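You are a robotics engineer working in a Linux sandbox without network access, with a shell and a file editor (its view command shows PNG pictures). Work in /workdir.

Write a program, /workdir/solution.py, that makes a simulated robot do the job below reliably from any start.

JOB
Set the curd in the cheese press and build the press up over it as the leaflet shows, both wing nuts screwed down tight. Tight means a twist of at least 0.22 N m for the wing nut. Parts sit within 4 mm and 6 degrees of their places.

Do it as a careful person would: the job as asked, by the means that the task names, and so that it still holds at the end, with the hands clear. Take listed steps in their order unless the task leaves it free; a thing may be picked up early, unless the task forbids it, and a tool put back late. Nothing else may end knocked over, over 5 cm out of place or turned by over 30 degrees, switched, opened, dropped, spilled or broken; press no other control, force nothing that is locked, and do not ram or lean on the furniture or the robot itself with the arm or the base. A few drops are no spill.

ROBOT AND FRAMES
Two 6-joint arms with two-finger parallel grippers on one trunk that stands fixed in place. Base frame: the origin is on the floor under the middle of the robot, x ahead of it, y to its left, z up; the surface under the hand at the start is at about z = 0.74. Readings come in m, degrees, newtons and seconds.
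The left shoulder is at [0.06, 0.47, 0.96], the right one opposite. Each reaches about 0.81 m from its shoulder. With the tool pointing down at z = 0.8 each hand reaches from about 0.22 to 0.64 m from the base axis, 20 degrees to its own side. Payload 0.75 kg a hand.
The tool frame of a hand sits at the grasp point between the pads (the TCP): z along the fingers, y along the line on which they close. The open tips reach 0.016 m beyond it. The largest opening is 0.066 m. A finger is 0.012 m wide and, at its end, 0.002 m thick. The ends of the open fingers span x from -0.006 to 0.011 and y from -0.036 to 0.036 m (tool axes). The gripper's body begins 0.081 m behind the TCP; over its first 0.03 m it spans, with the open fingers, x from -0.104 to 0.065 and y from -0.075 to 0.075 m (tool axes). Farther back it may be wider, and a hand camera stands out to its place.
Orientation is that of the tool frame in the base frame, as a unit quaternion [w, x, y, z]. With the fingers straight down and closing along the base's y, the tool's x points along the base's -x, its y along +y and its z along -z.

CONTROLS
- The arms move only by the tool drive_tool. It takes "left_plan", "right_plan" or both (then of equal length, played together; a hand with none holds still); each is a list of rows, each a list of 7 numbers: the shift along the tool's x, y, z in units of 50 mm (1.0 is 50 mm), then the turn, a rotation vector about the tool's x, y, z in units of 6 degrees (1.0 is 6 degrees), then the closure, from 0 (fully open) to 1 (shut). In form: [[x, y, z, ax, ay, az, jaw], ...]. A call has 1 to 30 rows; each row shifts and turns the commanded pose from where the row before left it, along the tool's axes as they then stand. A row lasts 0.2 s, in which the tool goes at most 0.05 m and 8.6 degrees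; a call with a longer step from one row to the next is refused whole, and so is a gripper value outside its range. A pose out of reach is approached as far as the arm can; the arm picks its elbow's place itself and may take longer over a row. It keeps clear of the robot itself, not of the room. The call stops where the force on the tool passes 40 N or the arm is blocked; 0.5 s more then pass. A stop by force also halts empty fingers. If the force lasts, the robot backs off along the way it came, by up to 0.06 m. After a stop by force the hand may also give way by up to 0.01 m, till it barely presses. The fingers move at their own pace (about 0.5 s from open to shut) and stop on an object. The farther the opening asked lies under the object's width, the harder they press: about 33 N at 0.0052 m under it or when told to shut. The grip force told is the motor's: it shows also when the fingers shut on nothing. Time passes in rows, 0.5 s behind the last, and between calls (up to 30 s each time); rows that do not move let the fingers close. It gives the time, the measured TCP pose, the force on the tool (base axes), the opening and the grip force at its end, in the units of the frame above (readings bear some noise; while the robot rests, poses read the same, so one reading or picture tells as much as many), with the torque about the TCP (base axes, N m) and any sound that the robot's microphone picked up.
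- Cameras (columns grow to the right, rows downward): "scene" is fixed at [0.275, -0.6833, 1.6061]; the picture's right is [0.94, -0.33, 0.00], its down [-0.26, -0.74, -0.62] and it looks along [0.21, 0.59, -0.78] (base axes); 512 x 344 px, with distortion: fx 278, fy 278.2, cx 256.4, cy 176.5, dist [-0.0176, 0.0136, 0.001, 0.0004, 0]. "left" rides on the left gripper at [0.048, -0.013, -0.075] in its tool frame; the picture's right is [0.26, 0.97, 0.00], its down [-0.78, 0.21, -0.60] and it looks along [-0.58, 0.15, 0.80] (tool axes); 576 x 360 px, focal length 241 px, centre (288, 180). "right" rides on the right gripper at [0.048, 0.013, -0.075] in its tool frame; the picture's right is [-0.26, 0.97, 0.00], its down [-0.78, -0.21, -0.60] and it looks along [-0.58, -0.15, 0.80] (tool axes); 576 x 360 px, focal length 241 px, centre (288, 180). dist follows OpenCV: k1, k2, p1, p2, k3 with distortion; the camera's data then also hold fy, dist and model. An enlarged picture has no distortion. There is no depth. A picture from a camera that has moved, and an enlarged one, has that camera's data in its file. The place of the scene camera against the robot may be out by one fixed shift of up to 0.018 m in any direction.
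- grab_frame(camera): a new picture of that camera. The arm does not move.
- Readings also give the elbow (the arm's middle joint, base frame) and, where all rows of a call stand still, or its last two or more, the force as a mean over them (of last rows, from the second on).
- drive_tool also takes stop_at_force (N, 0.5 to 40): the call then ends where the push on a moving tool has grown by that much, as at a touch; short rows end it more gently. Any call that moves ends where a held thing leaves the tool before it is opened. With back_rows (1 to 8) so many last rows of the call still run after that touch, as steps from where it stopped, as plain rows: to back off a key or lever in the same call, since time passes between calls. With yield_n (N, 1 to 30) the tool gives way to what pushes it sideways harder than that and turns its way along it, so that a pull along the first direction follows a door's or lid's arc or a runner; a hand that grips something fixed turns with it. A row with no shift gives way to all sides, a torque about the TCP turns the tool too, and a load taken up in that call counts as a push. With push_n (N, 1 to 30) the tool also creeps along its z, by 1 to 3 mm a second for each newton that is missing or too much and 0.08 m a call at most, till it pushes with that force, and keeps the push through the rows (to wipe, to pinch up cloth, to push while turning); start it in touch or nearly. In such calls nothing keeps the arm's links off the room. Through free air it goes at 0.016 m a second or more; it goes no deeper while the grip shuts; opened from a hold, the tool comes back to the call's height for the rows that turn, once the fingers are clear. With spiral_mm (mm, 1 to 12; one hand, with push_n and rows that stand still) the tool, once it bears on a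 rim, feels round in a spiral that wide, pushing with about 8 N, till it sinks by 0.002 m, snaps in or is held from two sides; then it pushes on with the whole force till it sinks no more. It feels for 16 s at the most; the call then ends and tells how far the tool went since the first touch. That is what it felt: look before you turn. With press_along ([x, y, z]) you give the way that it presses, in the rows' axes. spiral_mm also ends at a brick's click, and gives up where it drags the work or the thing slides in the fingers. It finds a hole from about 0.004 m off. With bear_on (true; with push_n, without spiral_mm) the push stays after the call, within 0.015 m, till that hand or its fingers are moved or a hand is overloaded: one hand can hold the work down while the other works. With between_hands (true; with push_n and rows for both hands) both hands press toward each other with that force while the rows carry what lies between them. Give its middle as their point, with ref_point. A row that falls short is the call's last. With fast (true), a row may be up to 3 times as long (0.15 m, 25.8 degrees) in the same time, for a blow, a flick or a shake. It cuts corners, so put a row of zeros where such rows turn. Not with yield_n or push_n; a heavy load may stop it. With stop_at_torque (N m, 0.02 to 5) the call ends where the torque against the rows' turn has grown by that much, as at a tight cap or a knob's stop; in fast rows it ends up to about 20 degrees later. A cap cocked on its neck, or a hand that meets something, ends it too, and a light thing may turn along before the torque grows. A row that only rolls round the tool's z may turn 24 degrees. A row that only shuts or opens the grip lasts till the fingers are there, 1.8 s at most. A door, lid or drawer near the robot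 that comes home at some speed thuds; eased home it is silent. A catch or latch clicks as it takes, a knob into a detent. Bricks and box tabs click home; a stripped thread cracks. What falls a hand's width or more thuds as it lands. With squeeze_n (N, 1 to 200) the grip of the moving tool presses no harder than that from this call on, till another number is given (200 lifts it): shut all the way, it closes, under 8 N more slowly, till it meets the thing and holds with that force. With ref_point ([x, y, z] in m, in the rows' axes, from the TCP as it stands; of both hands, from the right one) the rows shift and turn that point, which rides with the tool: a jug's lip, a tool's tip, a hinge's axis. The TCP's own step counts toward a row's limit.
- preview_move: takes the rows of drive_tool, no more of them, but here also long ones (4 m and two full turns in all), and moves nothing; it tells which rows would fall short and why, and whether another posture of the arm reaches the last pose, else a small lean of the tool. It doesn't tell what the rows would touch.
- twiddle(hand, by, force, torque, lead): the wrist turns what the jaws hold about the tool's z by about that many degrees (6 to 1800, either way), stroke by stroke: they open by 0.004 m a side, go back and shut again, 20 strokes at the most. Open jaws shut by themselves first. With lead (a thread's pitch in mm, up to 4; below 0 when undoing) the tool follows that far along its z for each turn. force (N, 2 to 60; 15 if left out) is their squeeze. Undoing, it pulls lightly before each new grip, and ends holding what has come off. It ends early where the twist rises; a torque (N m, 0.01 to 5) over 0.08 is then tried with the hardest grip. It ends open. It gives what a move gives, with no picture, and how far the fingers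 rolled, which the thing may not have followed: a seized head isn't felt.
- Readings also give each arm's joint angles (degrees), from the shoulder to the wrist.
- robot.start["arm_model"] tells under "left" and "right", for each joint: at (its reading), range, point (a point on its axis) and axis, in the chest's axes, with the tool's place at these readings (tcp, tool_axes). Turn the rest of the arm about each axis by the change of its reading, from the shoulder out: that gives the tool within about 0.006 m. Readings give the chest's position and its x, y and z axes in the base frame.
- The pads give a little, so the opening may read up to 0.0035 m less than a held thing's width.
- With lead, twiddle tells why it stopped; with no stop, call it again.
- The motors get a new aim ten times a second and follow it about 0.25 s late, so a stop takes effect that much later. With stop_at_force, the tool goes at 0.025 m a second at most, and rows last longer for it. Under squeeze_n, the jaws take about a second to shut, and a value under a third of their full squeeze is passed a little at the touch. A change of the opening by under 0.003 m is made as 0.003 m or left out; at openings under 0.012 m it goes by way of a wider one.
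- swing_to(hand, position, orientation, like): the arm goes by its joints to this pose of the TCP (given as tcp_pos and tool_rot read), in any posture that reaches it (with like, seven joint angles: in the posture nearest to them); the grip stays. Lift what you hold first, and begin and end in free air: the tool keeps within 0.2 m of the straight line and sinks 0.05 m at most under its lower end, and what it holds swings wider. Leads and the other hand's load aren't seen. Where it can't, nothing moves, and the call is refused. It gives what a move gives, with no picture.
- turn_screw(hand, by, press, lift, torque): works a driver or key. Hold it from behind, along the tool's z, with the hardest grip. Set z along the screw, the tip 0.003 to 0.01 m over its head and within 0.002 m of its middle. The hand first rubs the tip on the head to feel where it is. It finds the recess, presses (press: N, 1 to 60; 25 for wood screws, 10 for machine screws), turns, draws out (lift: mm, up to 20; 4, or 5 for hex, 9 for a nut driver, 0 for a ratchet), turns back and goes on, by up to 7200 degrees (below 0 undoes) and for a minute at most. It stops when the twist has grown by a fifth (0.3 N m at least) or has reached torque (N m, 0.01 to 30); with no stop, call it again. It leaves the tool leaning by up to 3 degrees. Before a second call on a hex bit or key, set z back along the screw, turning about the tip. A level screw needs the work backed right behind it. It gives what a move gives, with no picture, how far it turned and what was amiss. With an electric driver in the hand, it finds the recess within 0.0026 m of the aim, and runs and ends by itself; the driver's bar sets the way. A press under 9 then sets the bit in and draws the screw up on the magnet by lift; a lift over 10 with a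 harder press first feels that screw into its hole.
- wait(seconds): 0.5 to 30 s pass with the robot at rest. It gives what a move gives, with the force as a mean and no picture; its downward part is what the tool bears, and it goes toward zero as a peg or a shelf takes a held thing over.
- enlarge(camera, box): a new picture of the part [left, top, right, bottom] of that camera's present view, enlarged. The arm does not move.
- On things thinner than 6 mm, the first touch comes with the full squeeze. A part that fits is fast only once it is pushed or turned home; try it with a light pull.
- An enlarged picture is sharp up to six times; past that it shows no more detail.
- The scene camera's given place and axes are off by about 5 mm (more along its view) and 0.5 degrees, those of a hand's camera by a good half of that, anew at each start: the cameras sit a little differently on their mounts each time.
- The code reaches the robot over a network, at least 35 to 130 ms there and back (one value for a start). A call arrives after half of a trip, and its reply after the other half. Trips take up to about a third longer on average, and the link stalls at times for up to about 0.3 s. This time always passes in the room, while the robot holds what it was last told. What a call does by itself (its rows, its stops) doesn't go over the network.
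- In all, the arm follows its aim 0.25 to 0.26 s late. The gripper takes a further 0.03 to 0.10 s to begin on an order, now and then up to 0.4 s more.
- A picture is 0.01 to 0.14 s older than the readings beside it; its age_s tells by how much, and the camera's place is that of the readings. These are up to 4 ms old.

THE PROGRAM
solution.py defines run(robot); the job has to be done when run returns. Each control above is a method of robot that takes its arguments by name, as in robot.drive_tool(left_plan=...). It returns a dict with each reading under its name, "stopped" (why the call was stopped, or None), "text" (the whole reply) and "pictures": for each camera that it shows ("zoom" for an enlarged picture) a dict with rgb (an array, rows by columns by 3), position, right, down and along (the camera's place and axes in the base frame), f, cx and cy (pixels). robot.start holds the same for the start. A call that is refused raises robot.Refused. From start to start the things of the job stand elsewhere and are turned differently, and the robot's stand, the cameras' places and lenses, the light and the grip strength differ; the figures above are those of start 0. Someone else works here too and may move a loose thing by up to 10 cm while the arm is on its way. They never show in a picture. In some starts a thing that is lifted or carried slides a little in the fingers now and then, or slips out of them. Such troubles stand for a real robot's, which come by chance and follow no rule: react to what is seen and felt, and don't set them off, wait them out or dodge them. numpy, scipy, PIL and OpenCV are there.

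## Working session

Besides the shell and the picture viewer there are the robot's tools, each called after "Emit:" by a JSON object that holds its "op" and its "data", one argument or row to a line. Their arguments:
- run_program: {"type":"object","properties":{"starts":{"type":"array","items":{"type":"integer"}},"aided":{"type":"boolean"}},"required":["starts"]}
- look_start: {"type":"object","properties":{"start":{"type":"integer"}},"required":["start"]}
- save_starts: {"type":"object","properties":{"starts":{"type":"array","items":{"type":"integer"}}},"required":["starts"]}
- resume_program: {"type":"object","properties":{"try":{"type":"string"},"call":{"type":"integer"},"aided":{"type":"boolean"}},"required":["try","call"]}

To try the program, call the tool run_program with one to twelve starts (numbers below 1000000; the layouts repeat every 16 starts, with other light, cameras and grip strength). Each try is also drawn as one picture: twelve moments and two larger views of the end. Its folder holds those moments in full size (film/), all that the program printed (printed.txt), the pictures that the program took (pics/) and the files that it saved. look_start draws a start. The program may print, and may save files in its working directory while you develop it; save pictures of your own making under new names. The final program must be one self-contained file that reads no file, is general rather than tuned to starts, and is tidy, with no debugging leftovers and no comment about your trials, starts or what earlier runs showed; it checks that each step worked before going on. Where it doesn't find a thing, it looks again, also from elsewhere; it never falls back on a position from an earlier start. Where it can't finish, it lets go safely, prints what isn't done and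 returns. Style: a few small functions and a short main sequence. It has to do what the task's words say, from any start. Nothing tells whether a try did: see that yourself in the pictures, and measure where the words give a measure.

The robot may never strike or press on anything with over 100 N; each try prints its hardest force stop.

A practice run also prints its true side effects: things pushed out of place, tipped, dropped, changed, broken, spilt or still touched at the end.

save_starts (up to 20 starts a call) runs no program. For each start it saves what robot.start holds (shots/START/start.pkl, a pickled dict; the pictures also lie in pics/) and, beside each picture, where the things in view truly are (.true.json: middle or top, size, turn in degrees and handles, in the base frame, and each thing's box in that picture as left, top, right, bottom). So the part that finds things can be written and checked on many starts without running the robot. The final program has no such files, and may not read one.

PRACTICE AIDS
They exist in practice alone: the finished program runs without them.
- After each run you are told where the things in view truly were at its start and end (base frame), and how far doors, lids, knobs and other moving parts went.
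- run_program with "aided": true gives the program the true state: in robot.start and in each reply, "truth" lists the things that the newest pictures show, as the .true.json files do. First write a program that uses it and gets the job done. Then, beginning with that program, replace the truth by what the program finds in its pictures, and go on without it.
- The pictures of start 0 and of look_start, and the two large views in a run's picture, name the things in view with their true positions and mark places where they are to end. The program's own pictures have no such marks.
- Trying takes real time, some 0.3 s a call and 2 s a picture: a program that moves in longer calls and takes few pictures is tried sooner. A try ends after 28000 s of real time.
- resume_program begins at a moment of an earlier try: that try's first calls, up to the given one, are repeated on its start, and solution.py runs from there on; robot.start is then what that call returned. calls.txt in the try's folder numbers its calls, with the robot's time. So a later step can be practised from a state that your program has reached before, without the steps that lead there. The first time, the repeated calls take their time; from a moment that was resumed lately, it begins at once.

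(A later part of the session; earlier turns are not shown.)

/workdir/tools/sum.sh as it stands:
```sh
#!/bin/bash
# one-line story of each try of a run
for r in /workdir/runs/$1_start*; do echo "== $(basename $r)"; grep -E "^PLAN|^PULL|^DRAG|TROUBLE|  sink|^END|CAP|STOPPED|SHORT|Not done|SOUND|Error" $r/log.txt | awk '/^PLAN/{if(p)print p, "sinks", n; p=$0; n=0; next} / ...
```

```bash
cd /workdir && cat src/h_survey.py src/i_fit.py
```

```text
# ---------------------------------------------------------------- finding the things

COUNTS = {"board": 1, "dish": 1, "hoop": 1, "follower": 1, "bar": 2, "block": 1, "washer": 2, "spring": 2, "nut": 2}
SMALL = ("washer", "spring", "nut")
LEAST_MATCH = collections.defaultdict(lambda: 0.45, base=0.35, leaflet=0.35, board=0.35, bar=0.55, spring=0.29, nut=0.36)
BEYOND_DOUBT = 1.33  # times the least match
TILES = np.array([(x, y, TABLE) for y in np.arange(-0.5, 0.51, 0.2) for x in (0.28, 0.46, 0.63)])
TILE = np.array(list(itertools.product((-0.15, 0, 0.15), (-0.15, 0, 0.15), [0.03])))
PARTS_HEIGHT, TALLEST, ATTEMPTS = 0.08, 0.27, 8


def may_rest(thing, things):
    """Whether the thing is clear of the others, and lies on the table or on one of them."""
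    lowered = apply(thing.pose, np.r_[skin_points(thing.kind), [0 * Z]]) - 5 * MM * Z
    borne = lowered[:, 2].min() < TABLE + MM or gaps(lowered, 0, things) < MM
    apart = all(length(middle_of(thing) - middle_of(other)) > 12 * MM for other in things if other.kind != "base")
    return borne and apart and gaps(apply(thing.pose, outer_points(thing.kind)), 0, things) > -3.5 * MM


def settled(thing, things):
    """The likeliest pose of a thing that was seen at about this one: level if it nearly is, and just touching what bears it."""
    if thing.kind == "board":
        return on_table(thing.pose)
    pose = shift(*place_of(thing.pose)) @ turn(Z, heading(thing.pose)) if thing.kind in SMALL and tilt(thing.pose) < 13 else thing.pose
    rises = np.arange(6, -6.1, -0.5) * MM
    points = apply(pose, skin_points(thing.kind)) + rises[:, None, None] * Z
    first_touch = np.argmax(np.minimum(gaps(points, 0, things), points[..., 2].min(1) - TABLE) < 0.25 * MM)
    return shift(0, 0, rises[first_touch]) @ pose if first_touch and thing.kind in SMALL else pose


def pick_out(mosaic, kind, things, count, odd=False):
    """What may be things of the kind, beside the known ones, with their matches: the best first."""
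    heights, found, guesses = levels(things, mosaic.area) if kind in COUNTS and kind != "board" else [TABLE], [], []
    for index, family in enumerate(stances(kind, odd)):
        poses = [pose for height in heights for pose in mosaic.candidates(kind, family, height, 150)]
        fitting = ((score, index > 0, Thing(kind, pose)) for score, pose in best(poses, len(poses)) if may_rest(Thing(kind, pose), things))
        guesses += itertools.islice(fitting, 2 if odd and index else count)
    for _, leaning, thing in [guess for group in (False, True) for guess in best([guess for guess in guesses if guess[1] == group], count)]:
        shares, views = zip(*best([(view.shows(points_on(thing)).mean(), view) for view in mosaic.views], 4))
        score, thing.pose = locate(thing, [thing.pose], views, spread_of(mosaic.pitch / MM, 1 + odd, 8 if leaning else 3, 5), 2)
        found.append((score * min(shares[0] / 0.7, 1) * may_rest(thing, things), thing))
    return best(found, count)


def close_finds(bench, thing, kinds):
    """What things of the kinds seem to lie at about a thing's place, from close up, and how many times their least match they have."""
    size = length(np.subtract(*bounds(thing.solids)))
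    others = [other for other in without(bench.things, thing) if not (thing.fitted and other.fitted)]
    views = [view.of(thing) for view in views_of(bench, thing, margin=0.02 + 0.05 * size)]
    mosaic = Mosaic(views, corners_of(thing, 0.04 + 0.2 * size), max(1.2 * MM, size / 150))
    score, pose = locate(thing, [thing.pose], views, spread_of(4, 2, 5, 6))
    fits = [(score, Thing(thing.kind, pose)), *(fit for kind in kinds for fit in pick_out(mosaic, kind, others, 5, odd=True))]
    for _, other in fits:
        other.pose = settled(other, others)
    return [((score - 3 * max(length(middle_of(other) - middle_of(thing)) - size, 0)) / LEAST_MATCH[other.kind], other) for score, other in fits]


def examine(bench, thing):
    """Measures a known thing from close up, though it may have been shifted or lie otherwise. Tells whether it is there."""
    clearness, seen = best(close_finds(bench, thing, [thing.kind]))[0]
    if clearness > 1 and thing is bench.base:
        bench.move_press(seen.pose if abs(step_between(thing.pose, seen.pose)[5]) < 90 else seen.pose @ turn(Z, 180))
    elif clearness > 1:
        thing.pose = seen.pose
    return clearness > 1


def scene_view(bench, points):
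    picture, camera = bench.robot.grab_frame(camera="scene")["pictures"]["scene"], np.eye(4)
    camera[:3] = np.transpose([picture[name] for name in ("right", "down", "along", "position")])
    view = enlarged(bench.robot, "scene", camera, picture["f"], np.array(picture["rgb"].shape[1::-1]), points)
    view.screens = [STAND, *bench.arms[0].body(), *bench.arms[1].body()]
    return view


def overviews(bench):
    """Views of the whole table: by turns the scene camera's, and a hand's from high above."""
    points = np.array(list(itertools.product((0.25, 0.5, 0.8), (-0.55, 0, 0.25), (TABLE, TABLE + TALLEST))))
    for arm in 3 * bench.arms:
        yield scene_view(bench, points)
        go(bench, arm, vantages(arm, points, [], (0.45, 0.7), (40, 85), 3))
        yield look(bench, arm, points)


def spot_leaflet(views, middle, reach, pitch):
    """The score and the pose, within reach of the middle, with which the four sides of the leaflet's face best suit the views."""
    face, steps, fits = SHAPES["leaflet"][0].corners[[0, 3, 5, 2]], np.arange(-reach, reach, pitch), []
    points, spots = np.linspace(face, np.roll(face, 1, 0), 18, axis=1), middle + list(itertools.product(steps[abs(steps) < 0.25], steps, [0]))
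    masks = [view.shows(view.eye + 0.9 * view.ray(view.pixels()), 4).astype(np.float32) for view in views]
    for stance in (turn(Z, yaw) for yaw in range(-120, -59, 2)):
        total = count = 0
        for view, mask in zip(views, masks):
            pixels, blur = view.project(spots[:, None, None] + apply(stance, points)), 0.6 * pitch * view.focal / length(view.eye - middle)
            seen, normals = sample(mask, pixels), unit(pixels[:, :, -1:] - pixels[:, :, :1])[..., ::-1] * [1, -1]
            total, count = total + view.agreement(pixels, normals, blur) * seen, count + seen
        scores = np.sqrt(np.maximum((total / np.maximum(count, 1)).mean(-1), 0)).mean(-1) ** 2
        fits.append((scores.max(), shift(*spots[scores.argmax()]) @ stance))
    return best(fits)[0]


def find_tall_things(bench):
    """Finds the press's base and the leaflet roughly. The more views there have been, the less clear the best of them need be."""
    bases, leaflets = [], []
    for count, view in enumerate(overviews(bench)):
        leaflets.append(spot_leaflet([view], np.array([0.7, 0, TABLE]), 0.6, 0.008))
        leaflet_match, pose = best(leaflets)[0]
        leaflet = Thing("leaflet", shift(-0.025) @ pose)
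        bases += pick_out(Mosaic([view], TABLE_TOP, 5 * MM), "base", [leaflet], 12)
        base_match, base = best([(score * may_rest(base, [leaflet]), base) for score, base in bases])[0]
        if min(base_match, leaflet_match) > 0.36 - 0.01 * count:
            bench.things, bench.base, base.pose, base.fitted = [base, leaflet], base, on_table(base.pose), True
            return
    raise Trouble("the press's base or the leaflet is not to be found")


def measure_leaflet(bench):
    """Measures the leaflet from close up. Till then it is taken to stand somewhat nearer than it seemed."""
    leaflet = bench.all("leaflet")[0]
    views = [view.of(leaflet) for _ in range(2) for view in views_of(bench, leaflet, margin=0.06)]
    score, pose = spot_leaflet(views, place_of(leaflet.pose) + 0.025 * X, 0.08, 0.004)
    if score < LEAST_MATCH["leaflet"]:
        raise Trouble("the leaflet is not where it seemed")
    leaflet.pose = pose


def missing(bench):
    return [kind for kind, count in COUNTS.items() if len(bench.all(kind)) < count]


def tile_view(bench, spot):
    arm = nearest_arm(bench, spot)
    go(bench, arm, vantages(arm, spot + TILE, bench.around(arm), (0.3, 0.45), (50, 90), 3))
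    return look(bench, arm, spot + TILE)


def leads(bench, mosaic, kind):
    """What may be a missing thing: by its shape, or for a small one by any sign that something lies there."""
    fits = [thing for score, thing in pick_out(mosaic, kind, bench.things, 14)[:5] if score > 0.75 * LEAST_MATCH[kind]]
    yield from fits[:2]
    if kind in SMALL:
        for _, spot in itertools.islice(busy_spots(mosaic.views, bench.things), 6):
            yield Thing("nut", shift(*spot - 8 * MM * Z))
    yield from fits[2:]


def adopt(bench, views, finds, least):
    """Takes the finds that are clear enough for missing things, the clearest first."""
    for clearness, thing in best(finds, len(finds)):
        if clearness > least and thing.kind in missing(bench) and may_rest(thing, bench.things):
            bench.things.append(thing)
            for view in views:
                view.screens.append(thing)


def survey(bench, *rounds, hunches=()):
    """Looks at the hunches and then at rounds of spots until all parts are found, and follows up each lead from close up.
    Doubtful finds count only in the last rounds."""
    views, finds, tried = [], [], []
    bench.keep_above(PARTS_HEIGHT)
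    for thing in (thing for thing in hunches if thing.kind in missing(bench)):
        finds += close_finds(bench, thing, [thing.kind])
        adopt(bench, views, finds, BEYOND_DOUBT)
    for index, spots in enumerate(rounds):
        if not missing(bench) or not len(spots):
            continue
        views += [tile_view(bench, spot) for spot in spots]
        mosaic = Mosaic(views, TABLE_TOP, 2 * MM)
        for kind in (kind for kind in COUNTS if kind in missing(bench)):
            kinds = SMALL if kind in SMALL else [kind]
            for thing in itertools.takewhile(lambda _: kind in missing(bench), leads(bench, mosaic, kind)):
                new = not any(kind in others and length(middle_of(thing) - spot) < 0.015 for others, spot in tried)
                if new and gaps(middle_of(thing)[None], 0, bench.things) > 0:
                    tried.append((kinds, middle_of(thing)))
                    finds += close_finds(bench, thing, kinds)
                    adopt(bench, views, finds, BEYOND_DOUBT)
        adopt(bench, views, finds, min(1 + 0.12 * (len(rounds) - 1 - index), BEYOND_DOUBT))
    if missing(bench):
        raise Trouble(f"a {missing(bench)[0]} is not to be found")
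    bench.keep_above(0)


def measure_arm(bench, arm):
    """Calibrates an arm and its camera on its own fingers and on the press's base."""
    base, count = bench.base, 0
    for opening in (0.04, 0.05, 0.066):
        arm.grip(opening)
        view = arm.view(apply(arm.pose, np.array(list(itertools.product((-15, 15), (-50, 50), (-10, 30)))) * MM))
        score, pose, knowledge = sight_fingers(view, arm.pose, arm.opening)
        if score > 0.35:
            note_sighting(arm, view, pose, knowledge, False)
    for tool in vantages(arm, points_on(base), bench.around(arm), (0.27, 0.45), (35, 85), 16):
        if count < 10:
            go(bench, arm, [tool, arm.pose])
            view = look(bench, arm, corners_of(base, 0.04 if count < 2 else 0.01)).of(base)
            score, pose, knowledge = sight_base(view, base.pose, 7 if count < 3 else 3)
            if score > 0.48:
                note_sighting(arm, view, pose, knowledge, True)
                base.pose, count = calibrate([other for other in bench.arms if other.sightings], base.pose), count + 1
    if count < 5:
        raise Trouble(f"the {arm.side} camera does not find the base")


# ---------------------------------------------------------------- building the press

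# A part's place on the base (mm): along the rods' line, the height of its foot, how much higher that may be,
# and the height at which it meets its guide. The rods thicken at the ledge, where parts may catch.
Step = collections.namedtuple("Step", "kind x foot slack entry guide")
STEPS = [Step("dish", 0, 26, 3, 35, "base"), Step("hoop", 0, 30, 2.5, 35, "dish"), Step("follower", 0, 78, 4, 105, "hoop"),
         Step("block", 0, 92, 4, 110, "follower"), Step("bar", 0, 137, 8, ROD_TOP, "base"),
         *(Step("spring", x, 155, 8, ROD_TOP, "base") for x in (ROD_X, -ROD_X)), Step("bar", 0, 195, 6, ROD_TOP, "base"),
         *(Step("washer", x, 213, 6, ROD_TOP, "base") for x in (ROD_X, -ROD_X)),
         *(Step("nut", x, 223, 4, ROD_TOP, "base") for x in (ROD_X, -ROD_X))]
HOVER, PECK, LEDGE = 20, 7, 206
LEEWAY = np.array([1.5 * MM, 1.5 * MM, 0, 0, 0, 0.8])


def at_height(bench, step, height):
    """The part's pose on its way to its place, with its foot at the height (mm). It uses its play to keep to the middle."""
    guide = bench.all(step.guide)[0].pose
    spot = apply(guide, step.x * MM * X) + np.clip(place_of(bench.base.pose - guide), -0.6 * MM, 0.6 * MM)
    return shift(*spot[:2], TABLE + height * MM) @ turn(Z, heading(bench.base.pose))


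def safely_in(step):
    """The height (mm) from which a part finds its place by itself."""
    return max(step.foot, LEDGE - PECK if step.foot < LEDGE < step.entry else step.entry - 10)


def foot_height(thing):
    """How high (mm) the highest point of an upright part's foot is."""
    low, high = bounds(thing.solids)
    middle = (low + high) / 2
    return (apply(thing.pose, middle)[2] - middle[2] + length(thing.pose[2, :2] * high[:2]) - TABLE) / MM


def peepholes(bench, arm, points):
    """Two choices of tool poses, near the present one, from which the camera looks down on the points past the load."""
    (thing, held), across = arm.load, (0, -0.02, 0.02, -0.04, 0.04, -0.07, 0.07)
    poses = np.array([shift(*by) @ arm.pose for by in itertools.product(across, across, (0, 0.02, 0.045))])
    angles, sights = angles_for(arm.shoulder, poses), unit((poses @ camera_mount(arm.side))[:, :3, 3] - points.mean(0))
    costs = 0.2 * strain(angles) + np.where(room(arm, angles, bench.things) > 0.01, 0, np.inf)
    costs += 6 * length(poses[:, :3, 3] - place_of(arm.pose)) - sights[:, 2]
    for index, pose in enumerate(poses):
        camera = pose @ camera_mount(arm.side)
        eye, local = place_of(camera), apply(inverse(camera), points)
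        seen = (abs(FOCAL * local[:, :2]) < 0.45 * FRAME * local[:, 2:]).all(1)
        seen &= ~hidden(thing.solids, pose @ held, points, eye, 3 * MM) & ~hidden(fingers(arm.opening), pose, points, eye, 3 * MM)
        costs[index] -= 3 * seen.mean()
    apart = 2 * np.exp(-(length(sights - sights[costs.argmin()]) / 0.45) ** 2)
    return [poses[np.argsort(choice)[:min(np.isfinite(costs).sum(), 3)]] for choice in (costs + apart, costs)]


def find_mouth(bench, arm, step):
    """Brings the load over its guide and looks at that. Gives the part's pose where it is to meet the guide."""
    thing, guide, views = arm.load[0], bench.all(step.guide)[0], []
    mouth = carry(bench, arm, at_height(bench, step, step.entry), (step.entry - safely_in(step)) * MM, HOVER * MM)
    points = apply(guide.pose, outer_points(guide.kind))
    points = points[gaps(points[:, None], 0, [Thing(thing.kind, mouth)]) < 0.022]
    points = points[gaps(points[:, None], 0, without(without(bench.things, guide), thing)) > 0]
    for tools in peepholes(bench, arm, points):
        go(bench, arm, tools)
        views.append(look(bench, arm, np.r_[points + 8 * MM, points - 8 * MM]).of(thing))
        views[-1].screens.append(copy.copy(thing))
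    score, pose = locate(guide, [guide.pose], views, spread_of(2.5, 1, 0.01, 0.01 if step.x else 0.3))
    if score < 0.2:
        raise Trouble(f"the {guide.kind} is not where it was")
    mouth = pose @ inverse(guide.pose) @ mouth
    go(bench, arm, [shift(0, 0, HOVER * MM) @ mouth @ inverse(arm.load[1])])
    if look_at_load(bench, arm, 1) < 0.25:
        raise Trouble(f"the {thing.kind} is not to be seen in the hand")
    return mouth


def holding_at(arm, pose):
    """The tool's pose that has the load at the pose; at the end of the arm's reach, with the load leaning a little."""
    axis = unit(np.cross(place_of(pose) - arm.shoulder, Z))
    tools = np.array([nudged(pose, np.r_[0, 0, 0, lean * axis]) @ inverse(arm.load[1]) for lean in range(12)])
    return tools[np.minimum(angles_for(arm.shoulder, tools)[:, 2], 15).argmax()]


def seat(bench, arm, step, mouth):
    """Works the load down its guide as far as the hand has room. Where it binds, it is pushed harder.
    Where it catches, it is lifted and tried a little off the middle of the play that it has shown."""
    def tool_at(level):
        return holding_at(arm, nudged(shift(0, 0, (level - step.entry) * MM) @ mouth, wanted + lead))

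    def middle():
        return (np.min(offs[-8:], 0) + np.max(offs[-8:], 0)) / 2 if offs else 0

    thing, lead, offs, bias = arm.load[0], np.zeros(6), [], (place_of(mouth)[2] - TABLE) / MM - step.entry
    others, height = without(bench.things, thing), min(foot_height(thing), step.entry)
    inside = height < step.entry
    for peck in range(30):
        wanted, push = middle() + CHANCE.normal(0, (0.7 if offs else min(0.1 * peck, 0.8 if step.kind == "bar" else 1.3)) * LEEWAY), PECK
        if inside:
            arm.glide([tool_at(height + 4)], 0.003, learn=0)
        else:
            arm.settle(tool_at(step.entry + 4))
        while push <= 4 * PECK:
            before = min(height, step.entry)
            tool = tool_at(max(before - PECK * (step.entry > LEDGE > before + 5), step.foot + 4) - push)
            if before < safely_in(step) + 3 and np.isinf(tool_costs(arm, tool[None], present_grip(arm).opening, EXACTLY, 0, others)):
                return
            stuck = not arm.glide([tool], 0.003, learn=0)
            look_at_load(bench, arm, 0.5)
            height, off = foot_height(thing) - bias, step_between(mouth, thing.pose) * (LEEWAY > 0)
            if height < step.foot + step.slack + 0.1 * peck:
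                return
            inside = height < step.entry - (7.5 if step.kind == "spring" else 3.5)
            lead = np.clip(lead - 0.4 * (off - wanted), -LEEWAY, LEEWAY)
            if stuck or height > before - 2.5:
                push += PECK if inside and not stuck and not -4 < height - LEDGE < 2.5 else np.inf
            if inside:
                offs.append(off)
                wanted = middle()
    if not inside:
        raise Trouble(f"the {thing.kind} did not go in")


def release(bench, arm, rise):
    """Lets go of a part on its guide. The fingers open as wide as there is room for, so that it sinks freely."""
    others, openings = without(bench.things, arm.load[0]), np.minimum(arm.opening + np.array([0.03, 0.02]), 0.066)
    roomy = np.isfinite(tool_costs(arm, np.array([arm.pose] * 2), openings + 6 * MM, EXACTLY, rise, others))
    let_go(arm, max([*openings[roomy], present_grip(arm).opening]), rise)


def sight_on_press(bench, thing, guesses):
    """Measures the press anew, and a part on it."""
    views, before = views_of(bench, thing, bench.base), bench.base.pose
    score, pose = locate(bench.base, [before], views[::2], spread_of(3, 1, 0.01, 1.5))
    if score < 0.25:
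        raise Trouble("the base is not where it was")
    score, seen = locate(thing, pose @ inverse(before) @ guesses, views[1::2], spread_of(1.5, 2, 2, 6))
    bench.move_press(pose)
    if score < max(0.9 * LEAST_MATCH[thing.kind], 0.3):
        raise lost(thing, "is not to be seen on the press")
    thing.pose = on_table(pose) @ inverse(pose) @ seen


def on_guide(bench, step, thing, height):
    """Whether a part is upright on the step's guide, with its foot below the height (mm)."""
    off = length(place_of(thing.pose - at_height(bench, step, 0))[:2])
    return off < 4 * MM and tilt(thing.pose) < 12 and step.foot - 6 < foot_height(thing) < height


def sits(bench, step, thing):
    return on_guide(bench, step, thing, step.foot + step.slack + 0.5)


def upright(thing, height):
    """The part's pose if it stood upright where it is, with its foot at the height (mm)."""
    return shift(*place_of(thing.pose)[:2], TABLE + height * MM) @ turn(Z, heading(thing.pose))


def check_seat(bench, thing, step):
    """Makes sure that a part that has been let go sits in its place."""
    heights = np.r_[np.arange(step.foot, foot_height(thing) + 5, 8), foot_height(thing)]
    over = at_height(bench, step, 0) @ turn(Z, heading(thing.pose) - heading(bench.base.pose))
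    thing.pose, thing.lost = shift(0, 0, step.foot * MM) @ over, False
    sight_on_press(bench, thing, np.array([shift(0, 0, height * MM) @ over for height in heights]))
    if not sits(bench, step, thing):
        raise Trouble(f"the {thing.kind} does not sit in its place")
    thing.pose, thing.fitted = upright(thing, step.foot), True


def plan_step(bench, step):
    """The part to take for a step, the arm and the grip for it, and where to put it first; None if into its place."""
    goal, across = at_height(bench, step, safely_in(step)), at_height(bench, step._replace(x=-step.x), safely_in(step))
    loose = [thing for thing in bench.all(step.kind) if not thing.fitted]
    for thing in sorted(loose, key=lambda thing: length(place_of(thing.pose - goal)) - 0.9 * length(place_of(thing.pose - across))):
        move = next_move(bench.arms, thing, goal, (step.entry - safely_in(step) + HOVER) * MM, bench.things, bench.tries[step])
        if move:
            bench.tries[step] += 1
            return thing, *move
    if step.kind == "bar":
        drag_bar(bench, thing)
    raise lost(thing, "lies where no hand can take it to its place")


def put_on(bench, arm, step, mouth):
    """Puts the load on its guide and sees that it sits. It may also get there by slipping out of the fingers."""
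    thing = arm.load[0]
    try:
        seat(bench, arm, step, mouth)
        release(bench, arm, max(step.entry + HOVER - foot_height(thing), HOVER) * MM)
    except Trouble:
        if arm.load:
            raise
        let_go(arm, arm.opening + 0.012, (step.entry + HOVER - foot_height(thing)) * MM)
    check_seat(bench, thing, step)


def fit_part(bench, step):
    """Takes a part to its place on the press, by way of the table if the grip has to change."""
    for thing in bench.all(step.kind):
        if not thing.fitted and sits(bench, step, thing):
            return check_seat(bench, thing, step)
    for _ in range(5):
        thing, arm, grip, stopover = plan_step(bench, step)
        begun = on_guide(bench, step, thing, step.entry - 8)
        take(bench, arm, thing, grip)
        if begun and stopover is None:
            right_side_up(arm)
            return put_on(bench, arm, step, upright(thing, step.entry))
        lift(bench, arm)
        if stopover is None:
            return put_on(bench, arm, step, find_mouth(bench, arm, step))
        set_down(bench, arm, stopover)
        if not examine(bench, thing):
            raise lost(thing)
    raise Trouble(f"the {step.kind} does not come to lie so that it can be taken to its place")
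```

```bash
cd /workdir && cat src/j_nuts.py src/k_pull.py
```

```text
# ---------------------------------------------------------------- screwing the nuts down

# The half-open fingers push the wings round like a pin spanner. The twist read includes up to 0.2 N m of friction.
SPANNER, CLEAR_OF_WINGS, WING_LEAD, STROKE_END = 0.024, 0.056, 31, 120
TWIST_STOP, TWIST_READ, PITCH, WASHER_TOP = 0.4, 0.6, 1.25, 216


def bearing(arm, point):
    x, y, _ = point - arm.shoulder
    return math.degrees(math.atan2(y, x))


def spanner_pose(arm, foot, lean, spin):
    """The tool's pose with its fingertips on either side of a nut's hub."""
    return (shift(*foot + 16 * MM * Z) @ turn(Z, bearing(arm, foot)) @ turn(Y, 180 - lean) @ turn(Z, spin)
            @ shift(-2.7 * MM, 0, -7 * MM))


def spanner_arm(arms, foot):
    """The arm that reaches a nut with the least lean, and that lean; None if none does."""
    for lean, arm in itertools.product((0, 4, 8, 12, 15), arms):
        if angles_for(arm.shoulder, spanner_pose(arm, foot, lean, 0))[2] > 28:
            return arm, lean
    return None


def look_at_nut(bench, arm, nut):
    """The nut's pose as the hand over it sees it."""
    view = look(bench, arm, corners_of(nut, 0.01)).of(bench.base)
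    score, pose = locate(nut, [nut.pose @ turn(Z, angle) for angle in (0, -15, 15)], [view], spread_of(1.2, 1.5, 0.3, 8))
    if score < 0.3:
        raise Trouble("a nut is not to be seen on its rod")
    return shift(*place_of(pose)) @ turn(Z, heading(pose))


def twist_home(arm):
    """Leans on the wings a little harder each time. Tells whether the nut stood the whole twist."""
    for lead in (1.5, 2, 2.5, 3, 3, 3, 3):
        arm.drive([arm.angles + [0, 0, 0, 0, 0, lead]], 0.02, learn=0)
        if arm.torque[2] > TWIST_READ:
            return True
    return False


def stroke(bench, arm, nut, lean):
    """Turns a nut by up to half a turn. Tells whether it has come tight."""
    seen = look_at_nut(bench, arm, nut)
    foot = place_of(seen)
    start = (bearing(arm, foot) - heading(seen) - 70 + 160) % 180 - 160
    poses = np.array([spanner_pose(arm, foot, lean, spin) for spin in np.linspace(start, STROKE_END, 16)])
    arm.drive(angles_for(arm.shoulder, poses[:1]), 0.03)
    arm.settle(poses[0], 1.2 * MM)
    arm.grip(SPANNER)
    tight = not arm.glide(poses[1:], learn=0, stop_at_torque=TWIST_STOP) and twist_home(arm)
    turned = max(arm.angles[5] - start - 70 + WING_LEAD, 0)
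    nut.pose = shift(0, 0, -turned / 360 * PITCH * MM) @ nut.pose @ turn(Z, heading(seen) - heading(nut.pose) - turned)
    arm.drive([arm.angles - [0, 0, 0, 0, 0, 12]], 0.02, learn=0)
    arm.grip(CLEAR_OF_WINGS)
    return tight


def sight_nut(bench, nut):
    """Measures a nut on its rod. Gives its height (mm) over the place where its washer belongs."""
    sight_on_press(bench, nut, np.array([nut.pose @ turn(Z, angle) for angle in range(0, 180, 20)]))
    return foot_height(nut) - WASHER_TOP


def turn_nut(bench, nut, strokes):
    """Gives a nut so many strokes at the most. Tells whether it has come tight."""
    reach = spanner_arm(bench.arms, place_of(nut.pose))
    if not reach:
        raise Trouble("a nut is out of reach")
    arm, lean = reach
    arm.grip(CLEAR_OF_WINGS)
    go(bench, arm, [shift(0, 0, 0.03) @ spanner_pose(arm, place_of(nut.pose), lean, spin) for spin in (90, 0, -90)])
    tight = any(stroke(bench, arm, nut, lean) for _ in range(strokes))
    raise_hand(arm, LIFT)
    return tight


def run_down(bench, nut):
    """Runs a nut down to its washer."""
    for _ in range(3):
        gap = sight_nut(bench, nut)
        if gap < 2.5:
            return
        turn_nut(bench, nut, round(2 * (gap - 0.7) / PITCH))
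    raise Trouble("a nut does not go down its rod")


def tighten(bench, nuts):
    """Works the nuts by turns, so that the bars stay level, until each has stood the twist with the other tight."""
    results = []
    for nut in 6 * nuts:
        gap = sight_nut(bench, nut)
        results.append(turn_nut(bench, nut, 3) and abs(gap) < 3.5)
        if sum(results[-3:]) == 3:
            return
    raise Trouble("the nuts do not come tight")


# ---------------------------------------------------------------- pulling things within reach

# Pulled by a rod or a hole at one end, a thing follows like a trailer whose axle lies so far behind that.
TRAILS, EASY_REACH, MOST_REACH = {"base": 0.267, "bar": 0.15}, 0.545, 0.59


def farther_rod(base):
    """How far the remoter rod stands from the shoulder that is nearest to it."""
    rods = apply(base, np.outer((ROD_X, -ROD_X), MM * X))
    return max(min(length((rod - shoulder)[:2]) for shoulder in SHOULDERS.values()) for rod in rods)


def trailed(thing, end, way):
    """The thing's poses while one end (1 or -1) is pulled along the way."""
    poses = [thing.pose]
    for _ in range(12):
        rod, axle = apply(poses[-1], np.outer((ROD_X * MM, ROD_X * MM - TRAILS[thing.kind]), end * X))
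        along = unit(rod + way / 12 - axle)
        poses.append(shift(*rod + way / 12 - ROD_X * MM * along) @ turn(Z, math.degrees(math.atan2(*end * along[1::-1]))))
    return poses


def rod_grip(bench, end, poses):
    """The arm and the tool's pose with which the rod is most easily pulled as the base goes through the poses; or None."""
    rods, choices = [apply(pose, np.array([end * ROD_X, 0, 62]) * MM) for pose in poses], []
    for arm in bench.arms:
        tools = np.array([turn(Z, bearing(arm, rods[0]) + swing) @ turn(Y, 180 - lean) @ shift(-3.7 * MM, 0, -5 * MM)
                          for swing in range(-45, 46, 15) for lean in (45, 55, 65)])
        costs = np.zeros(len(tools))
        for rod, pose in zip(rods, poses):
            motion = pose @ inverse(poses[0])
            things = [Thing(thing.kind, motion @ thing.pose) if thing.fitted else thing for thing in bench.things]
            costs += tool_costs(arm, shift(*rod) @ tools, 0.036, APPROACH, 0, things)
        choices += [(-cost, arm, shift(*rods[0]) @ tool) for cost, tool in zip(costs, tools) if np.isfinite(cost)]
    return best(choices)[0][1:] if choices else None


def plan_pull(bench):
    """The best clear pull that leaves both rods within easy reach: the rod's end, its way, the arm and its pose."""
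    def awkward(base):
        return abs(base[1, 3]) + 10 * max(farther_rod(base) - EASY_REACH + 0.02, 0)

    loose, pulls = [thing for thing in bench.things if not thing.fitted], []
    plate = outer_points("base")[outer_points("base")[:, 2] < 0.03]
    for end, compass, far in itertools.product((1, -1), range(0, 360, 10), np.arange(0.03, 0.3, 0.015)):
        way = apply(turn(Z, compass), far * X)
        poses = trailed(bench.base, end, way)
        gain = awkward(bench.base.pose) - awkward(poses[-1]) - 0.3 * far
        if farther_rod(poses[-1]) < EASY_REACH and gain > 0.04 and apply(poses[-1], plate)[:, 0].min() > 0.21:
            pulls.append((gain, end, way, poses))
    for _, end, way, poses in best(pulls, len(pulls)):
        gap = gaps(np.array([apply(pose, plate) for pose in poses]), 0, loose)
        grip = gap.min() > min(gap[0] - 2 * MM, 0.015) and rod_grip(bench, end, poses[::3])
        if grip:
            return end, way, *grip
    return None


def pull_press(bench, end, way, arm, tool):
    """Pulls a rod along the way, making up for what the arm gives, and measures where the press has got to."""
    arm.grip(0.036)
    go(bench, arm, [tool @ shift(0, 0, -BACK)])
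    arm.settle(tool @ shift(0, 0, -0.02), 2 * MM)
    arm.glide([tool], 0.006, learn=0)
    arm.grip(0, squeeze_n=200)
    if any(arm.opening > 3 * MM and arm.glide([shift(*way) @ tool], 0.006, learn=0) for _ in range(8)):
        arm.glide([shift(*2 * way - place_of(arm.pose - tool)) @ tool], 0.006, learn=0)
    arm.glide([arm.pose], learn=0)
    bench.move_press(trailed(bench.base, end, place_of(arm.pose - tool) * [1, 1, 0])[-1])
    arm.grip(0.05)
    arm.glide([arm.pose @ shift(0, 0, -BACK)])
    if not examine(bench, bench.base):
        raise Trouble("the base is not where it was")


def bring_within_reach(bench):
    """If a rod is too far off for screwing, pulls the press nearer as soon as there is room for that."""
    if farther_rod(bench.base.pose) > MOST_REACH:
        for pull in itertools.islice(iter(lambda: plan_pull(bench), None), 4):
            pull_press(bench, *pull)


def plan_drag(bench, bar):
    """The best clear drag after which a bar can be gripped: the arm, its pose with a fingertip's corner in a hole, and the way."""
    others, drags = without(bench.things, bar), []
    hooks = np.array([turn(Z, spin) @ turn(Y, 180 + lean) @ shift(-corner * MM, 0, -16 * MM)
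                      for spin in range(0, 360, 15) for lean, corner in ((35, -1.3), (-40, 8.7))])
    for end, compass, far in itertools.product((1, -1), range(0, 360, 20), (0.06, 0.1, 0.14)):
        way, tools = apply(turn(Z, compass), far * X), shift(*apply(bar.pose, np.array([end * ROD_X, 0, 18]) * MM)) @ hooks
        poses = trailed(bar, end, way)
        gap = gaps(np.array([apply(pose, outer_points("bar")) for pose in poses]), 0, others)
        if gap.min() > min(gap[0], 0.01) - 2 * MM and poses[-1][0, 3] > 0.25:
            there = costs_at(bench.arms, "bar", poses[-1], APPROACH, LIFT, others).min() + 5 * far
            for arm in bench.arms:
                costs = there + sum(tool_costs(arm, shift(*part * way) @ tools, 0, APPROACH, 0, others) for part in (0, 0.5, 1))
                drags += [(-cost, arm, tool, way) for cost, tool in zip(costs, tools) if np.isfinite(cost)]
    return [drag[1:] for drag in best(drags)]


def drag_bar(bench, bar):
    """Hooks a bar that no hand can grip by one of its holes, bears on it lightly and drags it to a freer place."""
    for arm, tool, way in plan_drag(bench, bar):
        arm.grip(0)
        tool = come_near(bench, arm, bar, tool[None])
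        arm.glide([shift(0, 0, 3 * MM) @ tool], 0.003, learn=0)
        unloaded = arm.force[2]
        for depth in np.arange(2, 16, 1.5) * MM:
            if not arm.glide([shift(0, 0, -depth) @ tool], 0.003, learn=0) or arm.force[2] > unloaded + 6:
                break
        arm.glide([shift(*way - depth * Z) @ tool], 0.003, learn=0)
        raise_hand(arm, BACK)
```

Emit:
{"op": "run_program", "data": {
  "starts": [49,37,38,42,43,46],
  "aided": true
}}

```text
start 49: the program ran to its end; ended at 2197 s after 1021 calls; force stops 0; side effects: none; picture: runs/042_start49/film.png
truly, at the start (base frame, m): press base middle [0.392, -0.069, 0.857], turned -86.0 degrees; whey dish middle [0.271, 0.181, 0.752], turned -89.0 degrees; curd hoop middle [0.587, 0.068, 0.777], turned 99.0 degrees; round follower middle [0.373, 0.335, 0.756], turned -43.0 degrees; pusher block middle [0.231, 0.355, 0.762], turned -173.0 degrees; cross bar middle [0.224, -0.275, 0.749], turned -93.0 degrees; coil spring middle [0.541, -0.06, 0.76], turned -9.0 degrees; coil spring middle [0.524, -0.023, 0.76], turned 0.0 degrees; cross bar middle [0.284, -0.36, 0.749], turned -89.0 degrees; brass washer middle [0.449, -0.36, 0.757], turned -84.0 degrees; brass washer middle [0.454, -0.415, 0.757], turned -84.0 degrees; wing nut middle [0.42, -0.496, 0.748], turned -109.0 degrees; wing nut middle [0.381, -0.299, 0.756], turned 10.0 degrees; press parts board middle [0.422, -0.343, 0.751], turned -84.0 degrees; leaflet middle [0.69, -0.277, 0.873], turned -87.0 degrees
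truly, at the end (base frame, m): press base middle [0.388, -0.069, 0.857], turned -89.0 degrees; whey dish middle [0.39, -0.069, 0.777], turned 158.0 degrees; curd hoop middle [0.389, -0.068, 0.807], turned 100.0 degrees; round follower middle [0.389, -0.069, 0.833], turned 48.0 degrees; pusher block middle [0.389, -0.07, 0.854], turned -81.0 degrees; cross bar middle [0.389, -0.069, 0.943], turned -88.0 degrees; coil spring middle [0.39, -0.164, 0.914], turned 82.0 degrees; coil spring middle [0.385, 0.026, 0.915], turned -52.0 degrees; cross bar middle [0.389, -0.069, 0.885], turned 91.0 degrees; brass washer middle [0.386, 0.026, 0.954], turned 68.0 degrees; brass washer middle [0.39, -0.164, 0.953], turned -38.0 degrees; wing nut middle [0.39, -0.164, 0.965], turned -46.0 degrees; wing nut middle [0.385, 0.026, 0.966], turned 132.0 degrees

start 37: the simulator could not run this start; take another

start 38: the program ran to its end; ended at 2355 s after 1146 calls; force stops 0; side effects: none; picture: runs/042_start38/film.png
truly, at the start (base frame, m): press base middle [0.422, -0.016, 0.857], turned -88.0 degrees; whey dish middle [0.301, 0.243, 0.752], turned -82.0 degrees; curd hoop middle [0.521, 0.227, 0.777], turned -126.0 degrees; round follower middle [0.55, 0.373, 0.756], turned 162.0 degrees; pusher block middle [0.283, 0.508, 0.762], turned 166.0 degrees; cross bar middle [0.255, -0.06, 0.749], turned 113.0 degrees; coil spring middle [0.419, -0.379, 0.768], turned -97.0 degrees; coil spring middle [0.55, 0.088, 0.76], turned 105.0 degrees; cross bar middle [0.329, -0.317, 0.749], turned -79.0 degrees; brass washer middle [0.49, -0.305, 0.757], turned -90.0 degrees; brass washer middle [0.49, -0.36, 0.757], turned -90.0 degrees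; wing nut middle [0.532, -0.43, 0.748], turned -46.0 degrees; wing nut middle [0.549, -0.254, 0.748], turned 102.0 degrees; press parts board middle [0.465, -0.285, 0.751], turned -90.0 degrees; leaflet middle [0.741, -0.271, 0.873], turned -87.0 degrees
truly, at the end (base frame, m): press base middle [0.423, -0.016, 0.857], turned -88.0 degrees; whey dish middle [0.424, -0.017, 0.778], turned -153.0 degrees; curd hoop middle [0.424, -0.017, 0.807], turned 174.0 degrees; round follower middle [0.425, -0.018, 0.833], turned 116.0 degrees; pusher block middle [0.425, -0.017, 0.854], turned -21.0 degrees; cross bar middle [0.423, -0.016, 0.885], turned 92.0 degrees; coil spring middle [0.426, -0.111, 0.914], turned 40.0 degrees; coil spring middle [0.42, 0.079, 0.914], turned 40.0 degrees; cross bar middle [0.423, -0.017, 0.943], turned 92.0 degrees; brass washer middle [0.42, 0.079, 0.954], turned -96.0 degrees; brass washer middle [0.426, -0.111, 0.953], turned -21.0 degrees; wing nut middle [0.426, -0.111, 0.965], turned -106.0 degrees; wing nut middle [0.419, 0.079, 0.966], turned 69.0 degrees

start 42: the program ran to its end; ended at 2333 s after 1146 calls; force stops 0; side effects: none; picture: runs/042_start42/film.png
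truly, at the start (base frame, m): press base middle [0.364, 0.0, 0.857], turned -111.0 degrees; whey dish middle [0.294, 0.246, 0.752], turned -91.0 degrees; curd hoop middle [0.658, 0.076, 0.777], turned 41.0 degrees; round follower middle [0.376, 0.48, 0.756], turned 54.0 degrees; pusher block middle [0.564, 0.206, 0.762], turned 143.0 degrees; cross bar middle [0.273, -0.303, 0.749], turned -75.0 degrees; coil spring middle [0.542, -0.168, 0.76], turned 58.0 degrees; coil spring middle [0.573, -0.281, 0.76], turned -150.0 degrees; cross bar middle [0.363, -0.297, 0.749], turned -90.0 degrees; brass washer middle [0.479, -0.304, 0.757], turned -87.0 degrees; brass washer middle [0.482, -0.359, 0.757], turned -87.0 degrees; wing nut middle [0.55, -0.234, 0.748], turned -18.0 degrees; wing nut middle [0.547, -0.057, 0.748], turned 129.0 degrees; press parts board middle [0.453, -0.285, 0.751], turned -87.0 degrees; leaflet middle [0.718, -0.232, 0.873], turned -88.0 degrees
truly, at the end (base frame, m): press base middle [0.364, 0.0, 0.857], turned -112.0 degrees; whey dish middle [0.365, -0.001, 0.778], turned -159.0 degrees; curd hoop middle [0.365, -0.001, 0.807], turned 52.0 degrees; round follower middle [0.365, -0.002, 0.833], turned -12.0 degrees; pusher block middle [0.365, -0.002, 0.854], turned 111.0 degrees; cross bar middle [0.364, 0.0, 0.943], turned 69.0 degrees; coil spring middle [0.398, 0.088, 0.914], turned -30.0 degrees; coil spring middle [0.328, -0.088, 0.914], turned -106.0 degrees; cross bar middle [0.363, -0.001, 0.885], turned 68.0 degrees; brass washer middle [0.398, 0.088, 0.954], turned 51.0 degrees; brass washer middle [0.328, -0.089, 0.954], turned -33.0 degrees; wing nut middle [0.399, 0.088, 0.966], turned 33.0 degrees; wing nut middle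 [0.328, -0.088, 0.966], turned 171.0 degrees

start 43: the program ran to its end; ended at 1991 s after 958 calls; force stops 0; side effects: none; picture: runs/042_start43/film.png
truly, at the start (base frame, m): press base middle [0.356, -0.102, 0.857], turned -23.0 degrees; whey dish middle [0.301, 0.155, 0.752], turned 91.0 degrees; curd hoop middle [0.527, 0.185, 0.777], turned -8.0 degrees; round follower middle [0.284, 0.301, 0.756], turned -163.0 degrees; pusher block middle [0.447, 0.317, 0.762], turned 4.0 degrees; cross bar middle [0.275, -0.404, 0.749], turned 87.0 degrees; coil spring middle [0.615, -0.124, 0.76], turned 72.0 degrees; coil spring middle [0.538, -0.212, 0.76], turned -78.0 degrees; cross bar middle [0.351, -0.379, 0.749], turned -90.0 degrees; brass washer middle [0.489, -0.414, 0.757], turned -97.0 degrees; brass washer middle [0.483, -0.469, 0.757], turned -97.0 degrees; wing nut middle [0.585, -0.436, 0.748], turned -65.0 degrees; wing nut middle [0.542, -0.258, 0.748], turned -2.0 degrees; press parts board middle [0.467, -0.391, 0.751], turned -97.0 degrees; leaflet middle [0.735, -0.409, 0.873], turned -95.0 degrees
truly, at the end (base frame, m): press base middle [0.356, -0.102, 0.857], turned -23.0 degrees; whey dish middle [0.356, -0.103, 0.777], turned -54.0 degrees; curd hoop middle [0.355, -0.103, 0.807], turned -122.0 degrees; round follower middle [0.354, -0.103, 0.833], turned -52.0 degrees; pusher block middle [0.355, -0.102, 0.854], turned 101.0 degrees; cross bar middle [0.356, -0.103, 0.943], turned -24.0 degrees; coil spring middle [0.443, -0.14, 0.915], turned 149.0 degrees; coil spring middle [0.269, -0.065, 0.914], turned 41.0 degrees; cross bar middle [0.357, -0.102, 0.885], turned 157.0 degrees; brass washer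 middle [0.268, -0.065, 0.953], turned -32.0 degrees; brass washer middle [0.443, -0.14, 0.954], turned -68.0 degrees; wing nut middle [0.443, -0.14, 0.966], turned 111.0 degrees; wing nut middle [0.268, -0.064, 0.965], turned 167.0 degrees

start 46: the program ran to its end; ended at 2713 s after 1369 calls; force stops 0; side effects: none; picture: runs/042_start46/film.png
truly, at the start (base frame, m): press base middle [0.461, 0.036, 0.857], turned -18.0 degrees; whey dish middle [0.301, 0.331, 0.752], turned -85.0 degrees; curd hoop middle [0.528, 0.253, 0.777], turned -78.0 degrees; round follower middle [0.555, 0.509, 0.756], turned -15.0 degrees; pusher block middle [0.27, 0.514, 0.762], turned -178.0 degrees; cross bar middle [0.268, -0.269, 0.749], turned 77.0 degrees; coil spring middle [0.263, 0.105, 0.76], turned 65.0 degrees; coil spring middle [0.262, -0.014, 0.76], turned 138.0 degrees; cross bar middle [0.36, -0.24, 0.749], turned -90.0 degrees; brass washer middle [0.49, -0.255, 0.757], turned -90.0 degrees; brass washer middle [0.49, -0.31, 0.757], turned -90.0 degrees; wing nut middle [0.408, -0.242, 0.748], turned 49.0 degrees; wing nut middle [0.549, -0.157, 0.748], turned 179.0 degrees; press parts board middle [0.465, -0.235, 0.751], turned -90.0 degrees; leaflet middle [0.743, -0.216, 0.873], turned -91.0 degrees
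truly, at the end (base frame, m): press base middle [0.379, 0.165, 0.857], turned -59.0 degrees; whey dish middle [0.377, 0.166, 0.778], turned 65.0 degrees; curd hoop middle [0.378, 0.166, 0.807], turned -124.0 degrees; round follower middle [0.378, 0.165, 0.833], turned -121.0 degrees; pusher block middle [0.378, 0.164, 0.854], turned 140.0 degrees; cross bar middle [0.379, 0.165, 0.943], turned -59.0 degrees; coil spring middle [0.33, 0.246, 0.915], turned 70.0 degrees; coil spring middle [0.427, 0.084, 0.914], turned 159.0 degrees; cross bar middle [0.378, 0.166, 0.885], turned 121.0 degrees; brass washer middle [0.33, 0.247, 0.954], turned -5.0 degrees; brass washer middle [0.428, 0.084, 0.953], turned 60.0 degrees; wing nut middle [0.33, 0.246, 0.966], turned -30.0 degrees; wing nut middle [0.427, 0.083, 0.965], turned -13.0 degrees
```

```bash
cd /workdir && ls runs | tail -8 && bash tools/sum.sh 042
```

```text
039_start57
040_start57
041_start57
042_start38
042_start42
042_start43
042_start46
042_start49
== 042_start38
dish l0 2;hoop l10 1;follower l20 4;block l20 3;bar r20 35;!the bar does not sit in its place @466;bar r20 3;spring l20 10;spring r10 7;bar r20 8;washer r40 2;washer r0 2;nut r80 0;!the base is not where it was @723;nut r70 0;!the base is not where it was @755;nut r60 4;nut r40 1; STOP@1099 the torque grew by; STOP@1118 the torque grew by; STOP@1120 the held thing lef; STOP@1138 the torque grew by; STOP@1140 the held thing lef;END [1146] t 2695;

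== 042_start42
dish l0 1;hoop l40 2;follower l0 4;block l10 3;bar r20 9;spring r40 20;!the spring is not to be seen on the press @435;spring l10 11;spring r0 9;bar r20 14;washer r40 2;washer r0 2;nut r110 via 0;nut r50 14;nut r90 via 0;nut r90 via 0;nut r90 2; STOP@1100 the torque grew by; STOP@1103 the held thing lef; STOP@1120 the torque grew by; STOP@1138 the torque grew by; STOP@1141 the held thing lef;END [1146] t 2698;

== 042_start43
dish l10 2;hoop l20 1;follower l30 6;block l30 2;bar r0 13;spring r10 9;spring r30 8;bar r10 7;washer r0 2;washer r0 2;nut r40 1;nut r50 1; STOP@897 the held thing lef; STOP@906 the held thing lef; STOP@912 the torque grew by; STOP@914 the held thing lef; STOP@929 the torque grew by; STOP@951 the torque grew by; STOP@953 the held thing lef;END [958] t 2364;

== 042_start46
dish l0 2;hoop l10 1;PULL; STOP@260 the held thing lef;PULL; STOP@275 the held thing lef;PULL; STOP@289 the held thing lef;PULL; STOP@304 the held thing lef;follower l0 5;PULL;PULL;PULL;PULL;block l0 2;bar r0 via 0;bar l20 7;spring l10 10;spring l10 31;!the spring did not go in @678;spring l10 23;bar r20 via 0;bar l0 12;washer r0 via 0;washer l0 2;washer r40 2;nut r80 0;!the base is not where it was @987;nut l80 1;nut r80 2; STOP@1308 the held thing lef; STOP@1316 the torque grew by; STOP@1337 the held thing lef; STOP@1344 the torque grew by; STOP@1361 the torque grew by; STOP@1363 the held thing lef;END [1369] t 2981;

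== 042_start49
dish l10 3;hoop l20 1;follower l20 4;block l20 4;bar r10 17;spring l30 9;spring r20 7;DRAG;!the bar lies where no hand can take it to its place @514;bar r10 9;washer r20 2;washer r0 2;nut r40 3;nut r80 1; STOP@940 the held thing lef; STOP@948 the held thing lef; STOP@970 the torque grew by; STOP@976 the held thing lef; STOP@993 the torque grew by; STOP@1011 the torque grew by; STOP@1016 the held thing lef;END [1021] t 2540;
```

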